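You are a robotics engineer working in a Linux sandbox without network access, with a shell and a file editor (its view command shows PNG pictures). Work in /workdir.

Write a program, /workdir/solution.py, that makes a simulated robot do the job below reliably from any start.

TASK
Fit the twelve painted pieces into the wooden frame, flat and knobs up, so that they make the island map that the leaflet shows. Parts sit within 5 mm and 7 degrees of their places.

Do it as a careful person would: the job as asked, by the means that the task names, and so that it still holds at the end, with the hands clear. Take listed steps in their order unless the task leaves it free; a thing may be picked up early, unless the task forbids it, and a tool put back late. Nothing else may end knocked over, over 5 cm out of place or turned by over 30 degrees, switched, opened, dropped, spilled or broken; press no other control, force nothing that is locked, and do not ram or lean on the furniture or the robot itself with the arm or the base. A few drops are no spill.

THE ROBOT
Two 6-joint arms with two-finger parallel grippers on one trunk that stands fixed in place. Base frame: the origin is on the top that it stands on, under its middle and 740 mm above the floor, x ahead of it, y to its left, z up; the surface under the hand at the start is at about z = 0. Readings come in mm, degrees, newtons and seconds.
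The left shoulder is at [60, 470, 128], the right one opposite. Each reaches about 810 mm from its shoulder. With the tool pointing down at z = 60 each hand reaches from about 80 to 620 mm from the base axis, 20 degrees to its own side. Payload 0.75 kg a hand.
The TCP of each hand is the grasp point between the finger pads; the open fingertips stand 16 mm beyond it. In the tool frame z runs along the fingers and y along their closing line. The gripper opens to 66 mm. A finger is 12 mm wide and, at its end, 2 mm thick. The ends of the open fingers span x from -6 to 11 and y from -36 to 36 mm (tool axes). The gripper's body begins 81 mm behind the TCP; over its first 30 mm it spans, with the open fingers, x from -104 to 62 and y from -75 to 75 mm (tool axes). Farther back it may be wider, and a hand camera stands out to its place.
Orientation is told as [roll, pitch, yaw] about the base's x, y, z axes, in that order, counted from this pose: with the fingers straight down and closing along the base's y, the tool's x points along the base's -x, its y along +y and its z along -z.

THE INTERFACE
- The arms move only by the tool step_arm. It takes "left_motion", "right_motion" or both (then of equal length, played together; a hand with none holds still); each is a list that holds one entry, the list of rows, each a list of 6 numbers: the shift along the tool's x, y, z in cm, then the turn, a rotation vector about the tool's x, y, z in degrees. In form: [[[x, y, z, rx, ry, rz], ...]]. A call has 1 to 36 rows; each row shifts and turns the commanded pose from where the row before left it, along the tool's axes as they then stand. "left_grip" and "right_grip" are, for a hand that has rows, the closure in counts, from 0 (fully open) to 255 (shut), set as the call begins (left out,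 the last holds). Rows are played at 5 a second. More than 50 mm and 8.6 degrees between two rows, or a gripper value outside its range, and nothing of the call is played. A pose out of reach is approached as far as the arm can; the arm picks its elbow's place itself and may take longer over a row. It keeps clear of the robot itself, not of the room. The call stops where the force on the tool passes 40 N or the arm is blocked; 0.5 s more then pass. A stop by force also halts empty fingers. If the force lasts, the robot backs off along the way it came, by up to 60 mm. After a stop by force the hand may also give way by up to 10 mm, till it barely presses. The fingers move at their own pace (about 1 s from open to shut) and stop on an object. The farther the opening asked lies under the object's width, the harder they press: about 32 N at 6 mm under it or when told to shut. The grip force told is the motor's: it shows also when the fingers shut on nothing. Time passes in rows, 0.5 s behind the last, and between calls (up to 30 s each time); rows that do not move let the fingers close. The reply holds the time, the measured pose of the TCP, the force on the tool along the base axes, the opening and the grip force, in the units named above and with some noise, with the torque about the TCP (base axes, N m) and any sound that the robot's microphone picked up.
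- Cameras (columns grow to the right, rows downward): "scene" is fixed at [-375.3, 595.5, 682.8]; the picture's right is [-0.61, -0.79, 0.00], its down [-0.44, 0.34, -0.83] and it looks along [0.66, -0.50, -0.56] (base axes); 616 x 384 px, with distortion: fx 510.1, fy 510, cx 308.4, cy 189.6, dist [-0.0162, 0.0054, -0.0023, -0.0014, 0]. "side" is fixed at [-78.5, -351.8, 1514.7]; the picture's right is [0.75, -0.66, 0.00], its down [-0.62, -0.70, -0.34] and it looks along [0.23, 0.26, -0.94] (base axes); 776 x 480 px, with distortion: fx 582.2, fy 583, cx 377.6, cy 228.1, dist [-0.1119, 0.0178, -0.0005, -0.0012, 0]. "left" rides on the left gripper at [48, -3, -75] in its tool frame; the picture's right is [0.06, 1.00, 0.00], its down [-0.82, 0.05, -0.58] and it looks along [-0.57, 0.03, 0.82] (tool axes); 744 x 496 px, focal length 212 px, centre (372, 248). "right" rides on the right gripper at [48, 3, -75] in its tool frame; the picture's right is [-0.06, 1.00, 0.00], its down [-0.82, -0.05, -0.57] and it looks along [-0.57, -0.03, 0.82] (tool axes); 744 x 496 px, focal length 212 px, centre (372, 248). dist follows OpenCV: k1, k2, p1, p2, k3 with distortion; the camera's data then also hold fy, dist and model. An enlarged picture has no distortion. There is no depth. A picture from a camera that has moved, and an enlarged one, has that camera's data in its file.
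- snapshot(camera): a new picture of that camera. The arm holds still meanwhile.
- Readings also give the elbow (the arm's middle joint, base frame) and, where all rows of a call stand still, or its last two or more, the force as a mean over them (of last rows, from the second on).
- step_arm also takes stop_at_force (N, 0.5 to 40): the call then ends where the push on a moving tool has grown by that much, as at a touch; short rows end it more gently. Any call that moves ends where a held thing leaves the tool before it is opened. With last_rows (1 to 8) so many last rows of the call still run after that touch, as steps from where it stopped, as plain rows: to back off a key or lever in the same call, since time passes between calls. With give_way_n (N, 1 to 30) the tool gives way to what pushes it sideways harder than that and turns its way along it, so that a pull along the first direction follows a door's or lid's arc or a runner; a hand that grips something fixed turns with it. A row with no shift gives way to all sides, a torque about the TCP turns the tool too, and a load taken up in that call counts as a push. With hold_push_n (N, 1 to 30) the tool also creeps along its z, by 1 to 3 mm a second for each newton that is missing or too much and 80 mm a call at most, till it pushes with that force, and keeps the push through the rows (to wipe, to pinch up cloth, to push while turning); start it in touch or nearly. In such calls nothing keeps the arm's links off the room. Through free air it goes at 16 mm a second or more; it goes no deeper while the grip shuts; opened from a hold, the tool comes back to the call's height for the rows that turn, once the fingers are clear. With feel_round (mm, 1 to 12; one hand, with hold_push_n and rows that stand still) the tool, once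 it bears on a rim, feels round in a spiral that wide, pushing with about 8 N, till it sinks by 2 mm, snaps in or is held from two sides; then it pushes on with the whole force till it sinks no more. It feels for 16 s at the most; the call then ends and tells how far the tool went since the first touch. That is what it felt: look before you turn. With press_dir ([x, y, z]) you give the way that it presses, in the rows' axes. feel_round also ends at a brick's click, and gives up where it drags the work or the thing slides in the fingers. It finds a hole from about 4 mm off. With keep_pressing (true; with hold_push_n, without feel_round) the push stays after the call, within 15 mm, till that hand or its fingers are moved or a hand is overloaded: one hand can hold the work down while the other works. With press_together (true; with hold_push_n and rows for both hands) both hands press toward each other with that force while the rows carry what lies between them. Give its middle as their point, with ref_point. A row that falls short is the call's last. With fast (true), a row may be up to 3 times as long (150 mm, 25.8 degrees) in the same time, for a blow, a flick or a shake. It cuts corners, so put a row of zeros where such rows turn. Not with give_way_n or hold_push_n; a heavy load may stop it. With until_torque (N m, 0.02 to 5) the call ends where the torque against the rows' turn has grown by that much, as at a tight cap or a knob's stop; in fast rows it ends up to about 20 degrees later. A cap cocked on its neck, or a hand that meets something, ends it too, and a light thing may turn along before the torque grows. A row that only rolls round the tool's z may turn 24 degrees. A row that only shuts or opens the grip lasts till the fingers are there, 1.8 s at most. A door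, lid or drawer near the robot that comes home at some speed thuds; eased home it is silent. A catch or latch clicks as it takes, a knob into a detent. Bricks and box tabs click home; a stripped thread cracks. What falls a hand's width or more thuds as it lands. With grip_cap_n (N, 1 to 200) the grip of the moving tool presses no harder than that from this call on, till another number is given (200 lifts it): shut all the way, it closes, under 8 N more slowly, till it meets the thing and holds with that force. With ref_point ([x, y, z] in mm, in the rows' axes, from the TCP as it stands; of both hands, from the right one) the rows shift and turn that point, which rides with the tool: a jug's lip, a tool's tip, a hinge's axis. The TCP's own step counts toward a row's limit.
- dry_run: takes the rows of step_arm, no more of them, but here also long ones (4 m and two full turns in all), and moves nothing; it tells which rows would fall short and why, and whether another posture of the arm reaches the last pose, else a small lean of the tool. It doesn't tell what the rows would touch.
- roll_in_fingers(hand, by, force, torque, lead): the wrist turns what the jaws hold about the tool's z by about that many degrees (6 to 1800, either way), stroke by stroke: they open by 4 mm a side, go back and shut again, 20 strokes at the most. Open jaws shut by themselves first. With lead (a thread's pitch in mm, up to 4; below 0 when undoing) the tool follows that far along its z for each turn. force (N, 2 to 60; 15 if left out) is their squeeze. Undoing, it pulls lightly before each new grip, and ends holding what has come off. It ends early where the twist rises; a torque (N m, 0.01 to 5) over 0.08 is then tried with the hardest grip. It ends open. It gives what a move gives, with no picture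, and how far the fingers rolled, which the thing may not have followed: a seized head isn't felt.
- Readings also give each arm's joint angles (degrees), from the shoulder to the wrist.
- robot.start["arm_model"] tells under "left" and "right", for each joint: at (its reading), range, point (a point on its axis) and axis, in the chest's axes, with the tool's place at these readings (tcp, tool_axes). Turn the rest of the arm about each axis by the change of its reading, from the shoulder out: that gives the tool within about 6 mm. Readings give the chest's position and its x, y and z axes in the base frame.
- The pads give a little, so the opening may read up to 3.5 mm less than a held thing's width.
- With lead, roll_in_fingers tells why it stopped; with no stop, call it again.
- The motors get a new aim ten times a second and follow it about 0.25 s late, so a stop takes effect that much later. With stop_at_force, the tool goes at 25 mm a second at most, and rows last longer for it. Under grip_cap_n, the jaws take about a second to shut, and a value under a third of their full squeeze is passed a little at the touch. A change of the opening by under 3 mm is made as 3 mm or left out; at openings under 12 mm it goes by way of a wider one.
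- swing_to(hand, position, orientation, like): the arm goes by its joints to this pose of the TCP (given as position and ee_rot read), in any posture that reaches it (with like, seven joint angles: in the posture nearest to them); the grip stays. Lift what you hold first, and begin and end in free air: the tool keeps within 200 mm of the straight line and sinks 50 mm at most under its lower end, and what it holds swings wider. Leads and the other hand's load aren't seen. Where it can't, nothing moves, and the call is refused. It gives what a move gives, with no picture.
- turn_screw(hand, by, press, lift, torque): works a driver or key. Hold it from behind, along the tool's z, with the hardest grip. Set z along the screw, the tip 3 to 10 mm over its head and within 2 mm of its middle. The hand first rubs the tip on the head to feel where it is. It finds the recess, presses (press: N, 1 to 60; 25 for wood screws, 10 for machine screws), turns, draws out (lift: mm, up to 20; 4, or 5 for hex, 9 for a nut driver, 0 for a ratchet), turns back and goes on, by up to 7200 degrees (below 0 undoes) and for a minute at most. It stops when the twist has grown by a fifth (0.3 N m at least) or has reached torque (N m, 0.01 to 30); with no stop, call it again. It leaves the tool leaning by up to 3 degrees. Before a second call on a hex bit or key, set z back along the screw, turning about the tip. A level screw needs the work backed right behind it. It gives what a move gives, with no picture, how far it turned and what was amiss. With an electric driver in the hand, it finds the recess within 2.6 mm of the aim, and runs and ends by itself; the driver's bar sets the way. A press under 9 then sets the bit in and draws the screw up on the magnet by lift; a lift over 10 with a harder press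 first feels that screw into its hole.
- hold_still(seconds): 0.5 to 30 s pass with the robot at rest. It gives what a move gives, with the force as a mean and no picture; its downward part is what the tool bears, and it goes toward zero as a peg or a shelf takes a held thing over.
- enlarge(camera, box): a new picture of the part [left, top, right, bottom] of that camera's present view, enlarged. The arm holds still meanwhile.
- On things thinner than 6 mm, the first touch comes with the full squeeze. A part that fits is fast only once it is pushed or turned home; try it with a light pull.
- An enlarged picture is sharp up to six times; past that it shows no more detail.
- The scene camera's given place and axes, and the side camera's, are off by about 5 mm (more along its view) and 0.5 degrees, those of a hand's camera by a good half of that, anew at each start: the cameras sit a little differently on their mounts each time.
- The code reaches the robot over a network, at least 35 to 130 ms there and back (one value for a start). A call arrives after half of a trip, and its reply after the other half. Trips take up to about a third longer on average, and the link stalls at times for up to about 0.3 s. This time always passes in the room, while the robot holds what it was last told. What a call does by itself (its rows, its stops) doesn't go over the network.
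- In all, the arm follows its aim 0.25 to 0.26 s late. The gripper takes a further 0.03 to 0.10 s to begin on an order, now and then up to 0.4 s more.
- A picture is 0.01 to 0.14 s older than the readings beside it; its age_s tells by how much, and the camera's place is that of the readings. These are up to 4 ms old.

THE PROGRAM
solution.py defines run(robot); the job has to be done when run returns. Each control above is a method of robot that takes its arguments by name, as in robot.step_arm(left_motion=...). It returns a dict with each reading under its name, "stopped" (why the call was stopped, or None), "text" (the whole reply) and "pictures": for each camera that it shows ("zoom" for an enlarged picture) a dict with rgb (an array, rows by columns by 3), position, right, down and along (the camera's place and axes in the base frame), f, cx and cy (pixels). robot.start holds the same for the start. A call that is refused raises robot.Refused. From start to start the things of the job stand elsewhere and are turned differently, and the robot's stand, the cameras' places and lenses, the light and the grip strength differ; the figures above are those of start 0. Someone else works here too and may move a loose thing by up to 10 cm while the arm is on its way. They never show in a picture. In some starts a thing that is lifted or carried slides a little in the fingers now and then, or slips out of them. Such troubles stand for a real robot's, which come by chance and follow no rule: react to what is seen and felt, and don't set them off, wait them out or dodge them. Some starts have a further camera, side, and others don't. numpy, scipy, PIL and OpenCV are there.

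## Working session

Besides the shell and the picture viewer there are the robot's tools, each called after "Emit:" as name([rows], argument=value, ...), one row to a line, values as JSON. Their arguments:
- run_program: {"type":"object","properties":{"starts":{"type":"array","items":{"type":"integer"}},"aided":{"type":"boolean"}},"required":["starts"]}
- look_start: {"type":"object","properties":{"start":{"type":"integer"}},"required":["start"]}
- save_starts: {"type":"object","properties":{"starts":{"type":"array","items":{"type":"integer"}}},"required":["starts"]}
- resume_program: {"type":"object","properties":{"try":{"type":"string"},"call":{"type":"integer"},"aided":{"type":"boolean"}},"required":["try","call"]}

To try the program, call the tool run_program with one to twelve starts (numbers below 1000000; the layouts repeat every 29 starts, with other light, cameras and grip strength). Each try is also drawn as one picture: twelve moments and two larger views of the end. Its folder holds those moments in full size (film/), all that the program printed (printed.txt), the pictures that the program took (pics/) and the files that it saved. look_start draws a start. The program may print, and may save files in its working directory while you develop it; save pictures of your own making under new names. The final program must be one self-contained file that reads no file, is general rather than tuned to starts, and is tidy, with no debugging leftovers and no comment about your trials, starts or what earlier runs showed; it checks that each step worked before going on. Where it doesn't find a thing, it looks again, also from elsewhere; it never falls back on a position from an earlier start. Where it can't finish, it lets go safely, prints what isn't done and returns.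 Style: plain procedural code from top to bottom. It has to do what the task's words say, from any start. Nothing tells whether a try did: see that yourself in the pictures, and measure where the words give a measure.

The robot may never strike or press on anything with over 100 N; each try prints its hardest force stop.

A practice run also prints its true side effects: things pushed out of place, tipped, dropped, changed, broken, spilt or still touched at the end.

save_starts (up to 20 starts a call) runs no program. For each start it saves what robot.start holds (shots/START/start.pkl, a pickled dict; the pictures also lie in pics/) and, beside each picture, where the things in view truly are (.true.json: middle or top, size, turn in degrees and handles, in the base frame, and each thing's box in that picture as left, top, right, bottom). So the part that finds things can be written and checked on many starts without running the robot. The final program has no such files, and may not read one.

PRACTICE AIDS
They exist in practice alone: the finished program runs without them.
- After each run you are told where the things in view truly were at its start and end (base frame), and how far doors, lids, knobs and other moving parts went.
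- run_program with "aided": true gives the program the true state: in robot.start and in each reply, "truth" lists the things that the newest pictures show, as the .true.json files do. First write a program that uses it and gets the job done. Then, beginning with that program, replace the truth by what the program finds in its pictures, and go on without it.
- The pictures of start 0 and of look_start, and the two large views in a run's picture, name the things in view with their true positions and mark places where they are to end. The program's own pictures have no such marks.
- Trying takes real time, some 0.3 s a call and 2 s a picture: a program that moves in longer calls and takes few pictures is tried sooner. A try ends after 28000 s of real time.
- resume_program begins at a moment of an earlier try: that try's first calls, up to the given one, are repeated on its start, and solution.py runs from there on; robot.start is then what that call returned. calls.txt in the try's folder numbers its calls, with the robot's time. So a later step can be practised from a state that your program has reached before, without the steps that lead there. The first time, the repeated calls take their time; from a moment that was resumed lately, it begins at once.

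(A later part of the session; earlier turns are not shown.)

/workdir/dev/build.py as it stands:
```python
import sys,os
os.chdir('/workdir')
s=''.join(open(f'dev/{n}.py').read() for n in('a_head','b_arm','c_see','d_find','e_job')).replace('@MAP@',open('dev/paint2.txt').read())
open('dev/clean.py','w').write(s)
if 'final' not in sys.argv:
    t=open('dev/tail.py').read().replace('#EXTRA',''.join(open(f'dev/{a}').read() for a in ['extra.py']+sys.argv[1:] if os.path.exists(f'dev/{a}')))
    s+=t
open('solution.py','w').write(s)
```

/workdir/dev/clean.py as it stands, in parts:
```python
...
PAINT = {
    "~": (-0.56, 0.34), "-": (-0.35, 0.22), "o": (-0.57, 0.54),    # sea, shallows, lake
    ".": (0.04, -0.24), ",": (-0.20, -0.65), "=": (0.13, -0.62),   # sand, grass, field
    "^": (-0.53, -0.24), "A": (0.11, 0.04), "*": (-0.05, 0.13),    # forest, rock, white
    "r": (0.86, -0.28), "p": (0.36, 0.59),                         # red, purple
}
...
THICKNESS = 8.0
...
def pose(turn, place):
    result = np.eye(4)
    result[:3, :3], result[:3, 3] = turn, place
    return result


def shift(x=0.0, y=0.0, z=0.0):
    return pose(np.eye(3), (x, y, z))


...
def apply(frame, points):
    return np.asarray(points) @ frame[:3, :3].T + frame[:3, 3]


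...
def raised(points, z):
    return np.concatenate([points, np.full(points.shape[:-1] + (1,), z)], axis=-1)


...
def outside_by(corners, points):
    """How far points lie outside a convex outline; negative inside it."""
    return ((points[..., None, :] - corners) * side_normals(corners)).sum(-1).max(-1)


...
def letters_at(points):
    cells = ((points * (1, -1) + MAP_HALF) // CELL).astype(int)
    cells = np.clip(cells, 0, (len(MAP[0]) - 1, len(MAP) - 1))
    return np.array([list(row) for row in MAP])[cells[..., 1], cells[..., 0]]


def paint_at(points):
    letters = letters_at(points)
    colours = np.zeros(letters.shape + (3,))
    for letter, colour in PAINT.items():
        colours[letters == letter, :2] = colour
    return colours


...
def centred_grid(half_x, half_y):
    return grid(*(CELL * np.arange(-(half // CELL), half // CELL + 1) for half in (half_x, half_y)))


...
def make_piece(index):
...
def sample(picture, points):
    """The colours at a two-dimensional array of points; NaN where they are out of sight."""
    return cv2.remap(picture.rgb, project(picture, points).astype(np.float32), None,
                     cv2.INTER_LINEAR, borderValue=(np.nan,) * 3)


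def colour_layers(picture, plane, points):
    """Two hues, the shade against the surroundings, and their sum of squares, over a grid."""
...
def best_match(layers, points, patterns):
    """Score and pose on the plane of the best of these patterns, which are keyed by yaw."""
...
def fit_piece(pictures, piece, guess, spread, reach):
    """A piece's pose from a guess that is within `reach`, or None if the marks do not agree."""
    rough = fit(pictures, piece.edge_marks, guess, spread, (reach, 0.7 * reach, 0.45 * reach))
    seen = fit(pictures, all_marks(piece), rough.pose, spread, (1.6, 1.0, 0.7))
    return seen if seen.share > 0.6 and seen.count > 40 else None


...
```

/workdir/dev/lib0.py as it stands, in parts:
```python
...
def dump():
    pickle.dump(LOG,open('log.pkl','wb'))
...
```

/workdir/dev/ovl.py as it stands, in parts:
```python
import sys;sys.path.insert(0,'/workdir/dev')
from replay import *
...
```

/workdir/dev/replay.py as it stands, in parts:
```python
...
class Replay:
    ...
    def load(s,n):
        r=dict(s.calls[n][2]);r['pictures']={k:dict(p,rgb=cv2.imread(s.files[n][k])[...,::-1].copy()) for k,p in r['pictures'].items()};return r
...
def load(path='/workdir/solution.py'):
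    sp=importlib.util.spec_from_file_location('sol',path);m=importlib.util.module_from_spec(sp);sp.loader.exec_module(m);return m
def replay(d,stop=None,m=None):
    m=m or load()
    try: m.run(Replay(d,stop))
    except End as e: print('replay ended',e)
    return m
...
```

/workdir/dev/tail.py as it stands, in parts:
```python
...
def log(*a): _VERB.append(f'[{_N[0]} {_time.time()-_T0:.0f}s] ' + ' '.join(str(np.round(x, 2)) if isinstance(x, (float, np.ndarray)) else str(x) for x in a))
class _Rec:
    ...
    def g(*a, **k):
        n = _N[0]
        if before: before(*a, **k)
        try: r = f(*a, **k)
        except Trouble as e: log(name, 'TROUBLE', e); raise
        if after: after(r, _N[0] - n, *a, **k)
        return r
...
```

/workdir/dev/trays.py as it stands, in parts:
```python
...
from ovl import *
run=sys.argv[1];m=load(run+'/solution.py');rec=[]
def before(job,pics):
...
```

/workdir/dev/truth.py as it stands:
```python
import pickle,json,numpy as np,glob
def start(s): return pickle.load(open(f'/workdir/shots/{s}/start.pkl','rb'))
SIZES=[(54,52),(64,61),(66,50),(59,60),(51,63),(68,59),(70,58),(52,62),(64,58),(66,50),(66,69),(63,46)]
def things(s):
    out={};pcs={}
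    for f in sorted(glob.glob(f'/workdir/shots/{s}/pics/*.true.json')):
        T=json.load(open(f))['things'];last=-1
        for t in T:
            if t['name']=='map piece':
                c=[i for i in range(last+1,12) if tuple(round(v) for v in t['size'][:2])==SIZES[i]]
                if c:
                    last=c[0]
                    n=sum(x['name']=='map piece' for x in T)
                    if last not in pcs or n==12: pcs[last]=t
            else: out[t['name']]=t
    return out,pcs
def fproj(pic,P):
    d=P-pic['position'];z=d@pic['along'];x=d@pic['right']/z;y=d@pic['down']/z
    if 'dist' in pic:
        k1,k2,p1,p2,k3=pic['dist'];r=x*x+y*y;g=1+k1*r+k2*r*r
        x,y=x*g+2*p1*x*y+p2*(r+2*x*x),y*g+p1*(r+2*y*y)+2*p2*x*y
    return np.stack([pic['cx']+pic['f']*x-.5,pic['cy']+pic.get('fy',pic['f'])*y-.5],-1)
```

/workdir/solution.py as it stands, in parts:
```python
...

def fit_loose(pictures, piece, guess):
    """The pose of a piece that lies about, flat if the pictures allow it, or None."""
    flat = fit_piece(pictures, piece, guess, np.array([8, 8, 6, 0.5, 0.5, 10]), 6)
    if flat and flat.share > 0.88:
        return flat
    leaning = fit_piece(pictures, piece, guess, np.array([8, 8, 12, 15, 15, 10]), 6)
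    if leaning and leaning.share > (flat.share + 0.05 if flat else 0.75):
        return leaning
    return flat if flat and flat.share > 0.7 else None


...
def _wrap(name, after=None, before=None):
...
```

```bash
cd /workdir && python3 - <<'E'
import pickle,glob
f=glob.glob('runs/*/dry.pkl')[0];D=pickle.load(open(f,'rb'))
ok=[d for d in D if 'fall short' not in d[-1]];print(len(D),len(ok));print(ok[0][-1] if ok else '');print([d for d in D if 'fall short' in d[-1]][0][-1])
E
cat > dev/loose.py <<'E'
import sys,copy;sys.path.insert(0,'/workdir/dev')
from ovl import *
for run in sys.argv[1:]:
    m=load(run+'/solution.py');rec=[]
    def after(r,n,pics,piece,g):
        p=pics[-1];rec.append(dict(n=m._N[0],pic=dict(vars(p),rgb=None,mask=np.isnan(p.rgb[...,0]),tint=np.nanmedian(p.raw/p.rgb,axis=(0,1))),index=piece.index,guess=g,result=r and r.pose,frame=m._JOB[0].frame))
    m._wrap('fit_loose',after)
    replay(run,int(os.environ.get('STOP',330)),m)
    pickle.dump(rec,open('/tmp/loose_'+os.path.basename(run)+'.pkl','wb'));print(len(rec))
E
(python3 dev/loose.py runs/015_start{1,2,3} & python3 dev/loose.py runs/015_start{4,5,6}; wait) 2>&1 | tail -20
```

```text
275 2
every row is in reach
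right hand would fall short: row 24, 25, 26, 27, 28 (row 24: the arm would meet the robot's body; short by 10.0 mm and 0.0 degrees; no clear posture reaches the last pose from here)
/workdir/dev/loose.py:6: RuntimeWarning: invalid value encountered in divide
  p=pics[-1];rec.append(dict(n=m._N[0],pic=dict(vars(p),rgb=None,mask=np.isnan(p.rgb[...,0]),tint=np.nanmedian(p.raw/p.rgb,axis=(0,1))),index=piece.index,guess=g,result=r and r.pose,frame=m._JOB[0].frame))
/workdir/dev/loose.py:6: RuntimeWarning: invalid value encountered in divide
  p=pics[-1];rec.append(dict(n=m._N[0],pic=dict(vars(p),rgb=None,mask=np.isnan(p.rgb[...,0]),tint=np.nanmedian(p.raw/p.rgb,axis=(0,1))),index=piece.index,guess=g,result=r and r.pose,frame=m._JOB[0].frame))
replay ended 331 snapshot
18
Trouble: piece 2 of row 1 is not where it was.
Trouble: the right hand does not get to piece 3 of row 1.
replay ended 331 step_arm
22
replay ended 331 enlarge
26
replay ended 331 enlarge
25
replay ended 331 step_arm
18
replay ended 331 step_arm
18
```

```bash
cd /workdir && python3 dev/build.py && cat > /tmp/i1.py <<'E'
import sys,warnings;sys.path.insert(0,'/workdir/dev');warnings.simplefilter('ignore')
from ovl import *
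import truth
m=load('/workdir/dev/clean.py');globals().update({k:v for k,v in vars(m).items() if not k.startswith('_') and k not in('run',)})
np.set_printoptions(linewidth=200,suppress=True,precision=2)
P=[make_piece(i) for i in range(12)]
def pic_of(p):
    q=SimpleNamespace(**p);q.rgb=(q.raw/q.tint).astype(np.float32);q.rgb[q.mask]=np.nan;return q
def paint_error(picture,piece,body):
    points=centred_grid(48,48)
    red,green,blue=np.moveaxis(np.log(sample(picture,apply(body,raised(points,THICKNESS)))+0.04),-1,0)
    expected=paint_at(points+piece.knob)
    errors=np.hypot(red-green-expected[...,0],blue-green-expected[...,1])
    usable=np.isfinite(errors)&(outside_by(piece.outline,points)<-2)&(norm(points,axis=-1)>9)
    letters=letters_at(points+piece.knob)
    out={l:round(float(np.percentile(errors[usable&(letters==l)],35)),2) for l in PAINT if (usable&(letters==l)).sum()>=8}
    return max(out.values(),default=9),max(out,key=out.get,default='')
if __name__=='__main__':
  for s in map(int,sys.argv[1:]):
    _,pcs=truth.things(s)
    for r in pickle.load(open(f'/tmp/loose_015_start{s}.pkl','rb')):
        pic=pic_of(r['pic']);g=r['guess']
        true=min(pcs,key=lambda i:norm(np.array(pcs[i]['middle'][:2])-g[:2,3]))
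        if norm(np.array(pcs[true]['middle'][:2])-g[:2,3])>30: true=None
        points=centred_grid(75,75)+g[:2,3];layers=colour_layers(pic,shift(z=THICKNESS),points);out=[]
        M=sorted([(*best_match(layers,points,p.patterns),p) for p in P],key=lambda e:-e[0])
        for sc,place,p in M[:3]:
            f=fit_piece([pic],p,place,np.array([8,8,1.5,.5,.5,10]),6)
            out.append(f"{p.index}{'*' if p.index==true else ''} {sc:.2f}"+(f" sh {f.share:.2f} z {f.pose[2,3]:.1f} {paint_error(pic,p,f.pose)}" if f else f" - {paint_error(pic,p,place)}"))
        print(s,r['n'],true,f'd {norm(pic.camera[:3,3]-g[:3,3]):.0f}',' | '.join(out))
E
(python3 /tmp/i1.py 1 2 > /tmp/o1 & python3 /tmp/i1.py 5 6 > /tmp/o2; wait); cat /tmp/o1 /tmp/o2
```

```text
Traceback (most recent call last):
  File "/tmp/i1.py", line 23, in <module>
    true=min(pcs,key=lambda i:norm(np.array(pcs[i]['middle'][:2])-g[:2,3]))
  File "/tmp/i1.py", line 23, in <lambda>
    true=min(pcs,key=lambda i:norm(np.array(pcs[i]['middle'][:2])-g[:2,3]))
                                            ~~~~~~^^^^^^^^^^
KeyError: 'middle'
Traceback (most recent call last):
  File "/tmp/i1.py", line 23, in <module>
    true=min(pcs,key=lambda i:norm(np.array(pcs[i]['middle'][:2])-g[:2,3]))
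  File "/tmp/i1.py", line 23, in <lambda>
    true=min(pcs,key=lambda i:norm(np.array(pcs[i]['middle'][:2])-g[:2,3]))
                                            ~~~~~~^^^^^^^^^^
KeyError: 'middle'
```

```bash
cd /workdir && python3 -c "
import sys;sys.path.insert(0,'dev');import truth;print(truth.things(1)[1][0])" && sed -i "s/\['middle'\]/[K]/g; s/^P=\[make/K=[k for k in truth.things(1)[1][0] if 'middle' in k][0];P=[make/" /tmp/i1.py && (python3 /tmp/i1.py 1 2 > /tmp/o1 & python3 /tmp/i1.py 5 6 > /tmp/o2; wait); cat /tmp/o1 /tmp/o2
```

```text
{'name': 'map piece', 'centre': [474.0, -321.0, 14.0], 'size': [54.0, 52.0, 28.0], 'yaw': -34.0, 'tilt': 0, 'foot_top_z': [0.0, 28.0], 'box': [452, 133, 474, 152]}Traceback (most recent call last):
  File "/tmp/i1.py", line 6, in <module>
    K=[k for k in truth.things(1)[1][0] if 'middle' in k][0];P=[make_piece(i) for i in range(12)]
      ~~~~~~~~~~~~~~~~~~~~~~~~~~~~~~~~~~~~~~~~~~~~~~~~~~~^^^
IndexError: list index out of range
Traceback (most recent call last):
  File "/tmp/i1.py", line 6, in <module>
    K=[k for k in truth.things(1)[1][0] if 'middle' in k][0];P=[make_piece(i) for i in range(12)]
      ~~~~~~~~~~~~~~~~~~~~~~~~~~~~~~~~~~~~~~~~~~~~~~~~~~~^^^
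IndexError: list index out of range
```

```bash
cd /workdir && sed -i "s/^K=\[k for.*\[0\];P=/K='centre';P=/" /tmp/i1.py && (python3 /tmp/i1.py 1 2 > /tmp/o1 & python3 /tmp/i1.py 5 6 > /tmp/o2; wait); cat /tmp/o1 /tmp/o2
```

```text
1 74 6 d 326 6* 0.87 sh 0.87 z 2.2 (0.04, ',') | 10 0.37 - (0.67, '~') | 1 0.29 - (0.41, '-')
1 77 5 d 471 5* 0.70 sh 0.93 z 2.4 (0.1, 'o') | 6 0.34 - (0.34, '=') | 10 0.30 - (0.63, '~')
1 80 2 d 383 2* 0.59 sh 0.95 z 0.0 (0.12, ',') | 0 0.47 - (0.68, 'r') | 11 0.46 - (0.44, '-')
1 83 4 d 503 4* 0.59 sh 0.89 z -0.2 (0.19, ',') | 7 0.54 sh 0.66 z 0.3 (0.3, '-') | 9 0.49 - (1.1, 'o')
1 86 4 d 500 4* 0.60 sh 0.89 z -0.1 (0.17, ',') | 7 0.55 sh 0.65 z 0.3 (0.3, '-') | 9 0.50 - (1.14, 'o')
1 92 8 d 478 8* 0.56 sh 0.95 z 0.2 (0.43, 'r') | 3 0.32 - (0.78, 'p') | 2 0.32 - (0.43, ',')
1 95 0 d 558 0* 0.50 sh 0.84 z -0.6 (0.43, 'r') | 11 0.34 - (0.73, '=') | 2 0.32 - (0.56, '*')
1 98 0 d 556 0* 0.49 sh 0.84 z -0.4 (0.42, 'r') | 11 0.34 - (0.74, '=') | 2 0.32 - (0.54, '*')
1 101 8 d 476 8* 0.53 sh 0.95 z 0.0 (0.41, 'r') | 3 0.33 - (0.8, 'p') | 2 0.32 - (0.45, ',')
1 107 0 d 450 0* 0.53 sh 0.95 z -0.4 (0.43, 'r') | 11 0.40 - (0.65, '=') | 2 0.37 - (0.61, ',')
1 110 0 d 448 0* 0.55 sh 0.95 z -0.4 (0.43, 'r') | 11 0.41 - (0.65, '=') | 2 0.37 - (0.59, ',')
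1 113 8 d 382 8* 0.65 sh 1.00 z -0.0 (0.35, 'r') | 3 0.44 - (0.9, 'p') | 11 0.39 - (0.45, '=')
1 119 11 d 355 11* 0.63 sh 0.99 z -0.9 (0.69, '=') | 0 0.41 - (1.18, 'r') | 3 0.36 - (0.88, 'p')
1 122 0 d 365 0* 0.69 sh 0.96 z -0.9 (0.47, 'r') | 11 0.55 - (0.53, '=') | 3 0.46 sh 0.61 z -0.0 (0.64, 'p')
1 128 7 d 380 7* 0.81 sh 0.96 z -0.5 (0.2, ',') | 9 0.49 - (1.26, 'o') | 10 0.44 - (0.42, '=')
1 138 3 d 411 3* 0.55 sh 0.98 z 0.4 (0.14, 'p') | 2 0.55 - (0.28, '-') | 4 0.44 - (0.67, ',')
1 144 1 d 564 1* 0.68 sh 0.85 z 0.8 (0.12, ',') | 10 0.43 - (0.5, '-') | 6 0.35 - (0.46, ',')
1 150 10 d 558 10* 0.84 sh 0.91 z 1.4 (0.13, ',') | 2 0.45 - (0.66, ',') | 6 0.42 - (0.29, ',')
1 153 9 d 401 9* 0.61 sh 0.98 z 1.3 (0.14, 'o') | 7 0.47 sh 0.63 z -0.1 (0.15, '.') | 4 0.40 - (0.52, '.')
1 159 3 d 379 3* 0.78 sh 0.97 z 1.1 (0.12, 'p') | 2 0.53 - (0.67, ',') | 0 0.45 - (1.09, 'r')
1 212 3 d 316 3* 0.80 sh 0.99 z 0.6 (0.16, '.') | 0 0.57 - (1.07, 'r') | 11 0.52 - (0.42, '=')
1 217 0 d 163 0* 0.75 sh 0.99 z -1.2 (0.62, 'r') | 11 0.62 - (0.42, '=') | 3 0.52 sh 0.61 z -0.7 (0.83, 'p')
1 281 3 d 412 3* 0.55 sh 0.98 z 0.4 (0.14, '.') | 2 0.55 - (0.28, '-') | 4 0.44 - (0.28, '-')
1 293 3 d 379 3* 0.78 sh 0.97 z 1.3 (0.12, 'p') | 2 0.53 - (0.67, ',') | 0 0.45 - (1.09, 'r')
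1 297 1 d 161 1* 0.81 sh 0.92 z 0.8 (0.06, ',') | 7 0.51 - (0.05, ',') | 10 0.50 - (0.34, '=')
2 74 8 d 332 8* 0.77 sh 1.00 z 0.4 (0.32, 'r') | 3 0.45 - (0.98, 'p') | 11 0.40 - (0.34, '=')
2 77 6 d 374 6* 0.74 sh 0.87 z 0.1 (0.04, '=') | 10 0.37 - (0.66, '~') | 1 0.26 - (0.65, '~')
2 80 4 d 554 4* 0.55 sh 0.91 z 0.0 (0.16, ',') | 10 0.40 - (0.32, '=') | 9 0.34 - (1.1, 'o')
2 83 7 d 411 7* 0.49 sh 0.93 z 0.0 (0.14, ',') | 10 0.39 - (0.38, '=') | 6 0.38 - (0.34, '=')
2 86 4 d 543 4* 0.53 sh 0.92 z 0.2 (0.17, ',') | 10 0.40 - (0.3, '=') | 6 0.32 - (0.52, ',')
2 92 0 d 521 0* 0.64 sh 0.87 z -0.0 (0.43, 'r') | 11 0.51 - (0.76, '=') | 3 0.38 - (0.79, 'p')
2 98 2 d 416 2* 0.54 sh 0.95 z 0.2 (0.13, ',') | 11 0.35 - (0.37, '=') | 10 0.29 - (0.65, ',')
2 101 4 d 370 4* 0.63 sh 0.99 z 0.8 (0.15, ',') | 10 0.41 - (0.56, '=') | 9 0.40 - (1.13, 'o')
2 110 11 d 343 11* 0.69 sh 0.99 z -0.2 (0.79, '=') | 0 0.42 - (1.29, 'r') | 3 0.35 - (0.89, 'p')
2 123 10 d 574 10* 0.80 sh 0.88 z 0.3 (0.19, '=') | 6 0.38 - (0.39, ',') | 2 0.32 - (0.67, ',')
2 126 3 d 497 3* 0.69 sh 0.88 z 0.4 (0.17, 'p') | 2 0.45 - (0.57, ',') | 4 0.43 - (0.65, ',')
2 129 1 d 459 1* 0.67 sh 0.93 z 0.3 (0.12, ',') | 10 0.44 - (0.56, '-') | 7 0.38 - (0.14, ',')
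2 138 9 d 322 9* 0.74 sh 0.98 z 0.1 (0.06, ',') | 7 0.61 sh 0.63 z 0.1 (0.06, ',') | 4 0.55 - (0.38, '-')
2 144 5 d 339 5* 0.76 sh 0.92 z -0.2 (0.07, '^') | 6 0.30 - (0.34, '=') | 10 0.28 - (0.64, '~')
2 149 0 d 155 0* 0.73 sh 0.99 z 0.0 (0.52, 'r') | 11 0.59 - (0.42, '=') | 3 0.57 sh 0.65 z -6.2 (0.84, 'p')
2 196 1 d 161 1* 0.79 sh 0.92 z 0.1 (0.07, ',') | 10 0.48 - (0.42, '-') | 7 0.48 - (0.11, '.')
2 248 2 d 167 2* 0.76 sh 0.98 z 0.2 (0.14, ',') | 11 0.41 - (0.49, '-') | 4 0.37 - (0.62, ',')
2 297 3 d 150 3* 0.76 sh 0.99 z -0.3 (0.14, 'p') | 11 0.62 - (0.38, '=') | 0 0.59 - (1.06, 'r')
5 74 4 d 362 4* 0.78 sh 0.99 z 0.3 (0.13, ',') | 7 0.57 sh 0.66 z 0.8 (0.59, '.') | 9 0.55 - (0.93, 'o')
5 77 8 d 339 8* 0.78 sh 1.00 z 0.1 (0.16, 'r') | 3 0.58 - (0.89, 'p') | 2 0.58 - (0.45, ',')
5 80 1 d 441 1* 0.75 sh 0.89 z -0.0 (0.03, '~') | 10 0.46 - (0.35, ',') | 7 0.44 - (0.11, ',')
5 83 6 d 449 6* 0.75 sh 0.87 z -0.2 (0.04, '=') | 10 0.35 - (0.65, '~') | 1 0.21 - (0.65, '~')
5 86 5 d 552 5* 0.70 sh 0.87 z -0.1 (0.14, '^') | 6 0.27 - (0.46, ',') | 10 0.24 - (0.68, '~')
5 89 4 d 353 4* 0.80 sh 0.99 z 0.2 (0.13, ',') | 7 0.58 sh 0.65 z 0.7 (0.6, '.') | 9 0.56 - (0.95, 'o')
5 92 2 d 406 2* 0.52 sh 0.95 z 0.1 (0.15, ',') | 7 0.40 - (0.59, ',') | 4 0.38 - (0.62, ',')
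5 95 6 d 454 6* 0.77 sh 0.88 z -0.3 (0.04, '=') | 10 0.35 - (0.65, '~') | 1 0.22 - (0.65, '~')
5 101 11 d 459 11* 0.66 sh 0.99 z 0.1 (0.63, '=') | 0 0.34 - (0.87, 'r') | 2 0.33 - (0.63, ',')
5 104 0 d 438 0* 0.61 sh 0.89 z 0.4 (0.48, 'r') | 3 0.46 sh 0.66 z -0.1 (0.64, 'p') | 11 0.46 - (0.94, '=')
5 107 4 d 349 4* 0.83 sh 0.98 z 0.9 (0.04, ',') | 7 0.57 sh 0.63 z 1.2 (0.59, '.') | 9 0.56 - (1.03, 'o')
5 119 7 d 336 7* 0.78 sh 0.96 z -0.0 (0.17, ',') | 9 0.53 - (1.41, 'o') | 10 0.46 - (0.41, '=')
5 132 10 d 576 10* 0.82 sh 0.89 z -0.3 (0.18, '=') | 6 0.36 - (0.38, ',') | 2 0.34 - (0.68, ',')
5 135 3 d 445 3* 0.72 sh 0.93 z -0.0 (0.18, 'p') | 2 0.48 - (0.67, ',') | 4 0.42 - (0.67, ',')
5 144 9 d 361 9* 0.57 sh 0.96 z -0.3 (0.14, 'o') | 7 0.36 - (0.1, '.') | 5 0.32 - (0.56, '^')
5 149 0 d 166 0* 0.80 sh 0.98 z 0.3 (0.62, 'r') | 11 0.62 sh 0.62 z -5.4 (0.31, '=') | 3 0.53 sh 0.62 z -2.1 (0.9, 'p')
5 199 1 d 166 6 0.12 - (0.63, ',') | 1* 0.11 - (0.64, '~') | 10 0.10 - (0.64, '~')
5 213 None d 290 1 0.84 sh 0.94 z 0.3 (0.06, ',') | 10 0.47 - (0.34, '=') | 7 0.47 - (0.08, ',')
5 217 None d 171 1 0.87 sh 0.93 z 0.8 (0.04, ',') | 7 0.53 - (0.05, ',') | 10 0.49 - (0.34, '=')
5 260 2 d 179 2* 0.83 sh 0.95 z 1.0 (0.08, '.') | 4 0.48 - (0.63, ',') | 11 0.43 - (0.54, '-')
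5 306 2 d 294 2* 0.88 sh 0.95 z 0.8 (0.08, '.') | 4 0.47 - (0.62, ',') | 11 0.40 - (0.39, '=')
5 311 None d 150 0 0.65 sh 0.99 z 15.8 (0.52, 'r') | 7 0.60 - (0.04, '.') | 4 0.60 - (0.44, '-')
6 74 11 d 337 11* 0.79 sh 0.99 z 1.4 (0.36, '=') | 0 0.65 - (0.84, 'r') | 3 0.46 - (0.87, 'p')
6 77 1 d 336 1* 0.81 sh 0.96 z 2.6 (0.07, '.') | 7 0.51 - (0.12, '.') | 10 0.50 - (0.33, '=')
6 80 11 d 335 11* 0.78 sh 0.99 z 1.2 (0.36, '=') | 0 0.63 - (0.74, 'r') | 2 0.44 - (0.64, ',')
6 83 8 d 486 2 0.41 - (0.43, ',') | 4 0.40 - (0.61, ',') | 10 0.36 - (0.64, ',')
6 86 8 d 496 2 0.40 - (0.43, ',') | 4 0.39 - (0.62, ',') | 7 0.35 - (0.63, ',')
6 89 1 d 339 1* 0.82 sh 0.95 z 1.9 (0.09, '.') | 7 0.51 - (0.13, '.') | 10 0.50 - (0.33, '=')
6 95 2 d 491 2* 0.75 sh 0.90 z -0.3 (0.44, ',') | 4 0.47 - (0.55, ',') | 10 0.34 - (0.64, ',')
6 98 4 d 486 4* 0.71 sh 0.92 z 0.6 (0.11, ',') | 7 0.50 - (0.43, ',') | 9 0.46 - (1.03, 'o')
6 101 1 d 467 1* 0.72 sh 0.96 z 3.1 (0.12, '.') | 7 0.48 - (0.27, ',') | 10 0.48 - (0.45, ',')
6 107 8 d 352 8* 0.76 sh 1.00 z 0.8 (0.38, 'r') | 3 0.57 - (0.92, 'p') | 0 0.55 - (0.65, 'r')
6 110 0 d 509 0* 0.50 sh 0.87 z -0.3 (0.43, 'r') | 11 0.38 - (0.41, '=') | 2 0.34 - (0.6, ',')
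6 113 8 d 344 8* 0.77 sh 1.00 z 1.0 (0.38, 'r') | 3 0.56 - (0.93, 'p') | 0 0.55 - (0.66, 'r')
6 116 0 d 513 0* 0.49 sh 0.88 z -0.4 (0.43, 'r') | 11 0.38 - (0.4, '=') | 2 0.35 - (0.58, ',')
6 122 7 d 354 7* 0.74 sh 1.00 z -0.4 (0.14, ',') | 9 0.51 - (1.38, 'o') | 4 0.44 - (0.19, '-')
6 125 0 d 411 0* 0.63 sh 0.96 z -1.0 (0.44, 'r') | 11 0.47 - (0.48, '=') | 2 0.39 - (0.64, ',')
6 128 4 d 349 4* 0.83 sh 0.98 z 0.2 (0.06, '.') | 2 0.63 - (0.66, ',') | 7 0.61 sh 0.66 z 0.7 (0.57, '.')
6 131 2 d 324 2* 0.82 sh 0.95 z -0.3 (0.05, '*') | 4 0.49 - (0.65, ',') | 7 0.45 - (0.61, ',')
6 144 5 d 536 5* 0.73 sh 0.83 z -0.7 (0.06, 'o') | 10 0.38 - (0.55, '~') | 7 0.35 - (0.54, '~')
6 150 3 d 541 3* 0.69 sh 0.90 z 0.2 (0.25, 'p') | 0 0.55 - (0.76, 'r') | 8 0.49 - (0.82, 'r')
6 153 9 d 413 9* 0.52 sh 0.87 z 0.4 (0.15, '.') | 7 0.34 - (0.16, '.') | 4 0.32 - (0.27, '-')
6 165 6 d 347 6* 0.79 sh 0.88 z 0.2 (0.09, '=') | 10 0.38 - (0.65, '~') | 1 0.29 - (0.66, '~')
6 168 10 d 339 10* 0.81 sh 0.99 z -0.2 (0.06, '=') | 6 0.47 - (0.33, ',') | 7 0.46 - (0.1, '.')
6 173 0 d 154 0* 0.73 sh 0.98 z -2.4 (0.62, 'r') | 11 0.59 - (0.44, '=') | 3 0.53 sh 0.61 z -1.1 (0.81, 'p')
6 217 1 d 158 1* 0.78 sh 0.92 z 0.6 (0.1, '~') | 10 0.47 - (0.48, '-') | 7 0.45 - (0.11, '~')
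6 260 2 d 164 2* 0.61 sh 0.98 z -0.3 (0.22, ',') | 11 0.35 - (0.56, '=') | 4 0.33 - (0.41, ',')
6 307 3 d 166 3* 0.81 sh 0.97 z -0.3 (0.09, 'p') | 0 0.54 - (1.04, 'r') | 11 0.52 - (0.42, '=')
```

```bash
cd /workdir && cat > dev/slides.py <<'E'
import sys,re,numpy as np
def nums(s): return [float(x) for x in re.findall(r'-?\d+\.?\d*',s)]
for d in sys.argv[1:]:
    last=None;out=[]
    for l in open(d+'/verbose.txt'):
        t=l.split('] ',1)[-1]
        if t.startswith('=== plan'): last=None;p=t.split()[2]
        elif t.startswith('hold'):
            v=np.array(nums(t)[1:7])
            if last is None:
                if np.abs(v[:3]).max()>3.5 or np.abs(v[3:]).max()>3: out.append(f'p{p} first {v.round(1).tolist()}')
            elif np.abs(v-last)[:3].max()>0.8 or np.abs(v-last)[3:].max()>1.8: out.append(f"p{p}@{l[1:].split()[0]} {(v-last).round(1).tolist()}")
            last=v
    print(d,out)
E
python3 dev/slides.py runs/014_start0 runs/015_start?; sed -n 224,244p runs/015_start6/verbose.txt | cut -c1-200; sed -n 262,270p runs/015_start6/verbose.txt | cut -c1-200
```

```text
runs/014_start0 ['p0 first [-0.6, 0.4, -3.9, 1.0, -0.1, 0.5]', 'p3 first [-1.0, 0.0, -5.3, -0.2, -1.1, -1.8]', 'p5@437 [0.8, 1.2, -2.0, 3.6, -1.4, 0.3]', 'p5@446 [1.0, 1.0, -2.6, 3.1, -1.6, 0.2]', 'p5@453 [1.0, 1.0, -1.9, 2.8, -2.1, 0.2]', 'p5@458 [-1.5, -3.2, 5.7, -9.6, 1.2, -0.3]', 'p6 first [-0.5, 0.0, -3.9, 0.5, 0.9, 0.9]']
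runs/015_start1 ['p0 first [-2.6, 0.2, -4.7, 2.0, 0.6, 8.0]', 'p1 first [-0.0, -0.0, -4.2, 0.3, -0.3, 1.3]', 'p2 first [-1.0, -0.2, -4.3, -0.6, -0.5, 0.6]', 'p3 first [5.8, -3.3, 2.7, 2.9, -24.8, 1.8]', 'p3@798 [-0.8, 0.4, -0.0, 0.8, 2.1, 0.1]', 'p3@819 [-6.4, -1.4, 1.3, -5.2, 14.2, 0.5]', 'p3@823 [-0.0, -0.8, 0.4, -4.1, 5.0, -1.2]', 'p3@828 [0.4, 0.6, -0.2, -0.4, 2.7, -0.0]', 'p3@840 [0.8, 1.0, -1.1, -4.1, 8.0, 0.9]', 'p3@844 [-0.1, 0.3, 0.0, 0.3, 2.8, -0.2]', 'p3@857 [0.2, 0.2, -1.5, -6.8, 6.2, -0.5]', 'p3@861 [-0.0, 0.5, 0.8, 4.2, 0.6, -1.6]', 'p3@876 [-0.1, 0.1, -0.6, -4.2, 6.1, -0.3]']
runs/015_start2 ['p0 first [-2.4, 0.3, -4.2, 1.3, -0.4, 3.1]', 'p1 first [-0.9, 0.0, -5.1, -0.2, -0.5, -0.6]', 'p3 first [-1.9, 0.1, -4.1, 0.4, -0.4, 0.4]', 'p4 first [-1.1, 0.1, -3.6, 0.4, -0.6, 0.2]', 'p10 first [0.2, -0.1, -3.7, -0.8, 0.2, 0.4]', 'p10@1038 [-0.3, 0.4, -0.2, 2.1, 1.3, -0.4]']
runs/015_start3 ['p3 first [-2.1, -0.3, -4.6, -1.4, -0.0, -5.3]', 'p5@472 [0.9, 2.4, -4.8, 7.5, -0.4, 0.2]', 'p5@479 [-0.7, -2.3, 4.6, -7.2, -0.4, -0.2]', 'p5@484 [0.9, 2.3, -4.3, 6.9, -0.6, 0.2]', 'p5@491 [-0.8, -2.2, 4.2, -6.8, 0.3, -0.2]', 'p5@497 [0.8, 2.2, -4.3, 6.9, -0.1, 0.2]', 'p5@502 [-0.8, -2.2, 4.3, -6.9, 0.1, -0.2]']
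runs/015_start4 ['p0 first [-4.4, 0.1, -3.0, -0.0, -0.4, 0.6]', 'p3 first [-0.2, 0.2, -5.2, 0.3, -0.8, 0.9]', 'p3 first [1.3, 0.0, -5.5, 0.1, -0.8, 0.5]', 'p4 first [-0.8, 0.0, -3.8, -0.0, -0.0, -0.2]', 'p7 first [-0.4, -0.1, -5.8, -0.2, -0.2, -1.0]', 'p9 first [1.2, 0.3, -5.8, 0.8, 0.6, 0.0]', 'p10 first [0.1, -0.0, -5.6, 0.3, 0.4, -0.5]']
runs/015_start5 ['p0 first [-0.2, -0.2, -4.3, -0.9, 0.1, 0.0]']
runs/015_start6 ['p0 first [-3.6, 0.5, -3.7, 2.9, -0.6, 4.7]', 'p1 first [-0.9, -0.1, -4.5, -0.9, 0.3, -2.6]', 'p3 first [-0.6, 0.2, -5.2, 0.4, -0.0, -2.1]']
[302 151s] === plan 3 left (-24, 0) [170.  20.   0.   0.   0.]
[307 154s]   fit_piece 3 (array([444.55, 312.91,  -0.38, -61.45,   0.26]), 152, 0.98)
[307 154s] fit_loose 3 (array([444.55, 312.91,  -0.38, -61.45,   0.26]), 152, 0.98)
[307 154s] paint marks 260 155
[310 155s] settle True 2 1.0 [ 0.98  0.06  0.    0.25  0.46 -0.02] -1.69
[311 155s] sink 1 -5.26 [-2.4, 1.7, 1.9]
[316 157s]   fit_piece 3 (array([445.6 , 311.35,  66.78, -59.29,   0.35]), 301, 0.98)
[316 157s] hold 10.7 [-0.56  0.16 -5.18  0.35 -0.04 -2.07]
[320 160s]   fit_piece 3 (array([167.6 ,  17.47,  53.38,   0.18,   0.39]), 301, 0.98)
[320 160s] hold 10.7 [-0.59  0.21 -5.12  0.49 -0.08 -2.08]
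[322 160s] settle True 1 1.5 [ 0.98 -1.11  0.   -0.39 -0.21 -0.1 ] -2.94
[323 161s] sink 1 0.64 [-1.6, 8.9, 11.6]
[326 162s] === plan 3 right (48, 0) None
[331 164s]   fit_piece 3 None
[331 164s]   fit_piece 3 None
[331 164s] fit_loose 3 None
[331 164s] pick TROUBLE piece 4 of row 1 is not where it was
[336 167s] match_frame 0.75 [357.  -9.   0. -90.   0.]
[336 167s] sight_frame (array([355.52, -10.36,  -0.12, -89.76,   0.14]), 1269, 0.85) [0.21 0.11 0.34 0.24 0.11 0.07]
[340 169s] tray [354.7   -9.71   0.01 -89.56   0.28]
[340 169s]   fit_piece 0 (array([411.36,  72.45,  16.55, -89.35,   0.36]), 252, 0.95)
[355 176s] 7 [ 380.27 -469.7    -0.39] 82.78
[355 176s] 8 [ 265.34 -407.61    0.97] 91.47
[355 176s] 9 [257.66 346.54   0.75] 121.19
[355 176s] 10 [509.07 471.67  -0.29] 126.12
[355 176s] 11 [ 184.58 -165.13    1.74] -89.43
[355 177s] === plan 3 right (96, 0) None
[360 179s]   fit_piece 3 (array([166.41,  11.33,   1.63,   0.44,   0.13]), 407, 0.98)
[360 179s] fit_loose 3 (array([166.41,  11.33,   1.63,   0.44,   0.13]), 407, 0.98)
[362 180s] settle True 1 1.0 [-0.04  0.96  0.   -0.22  0.11 -0.01] -0.95
```

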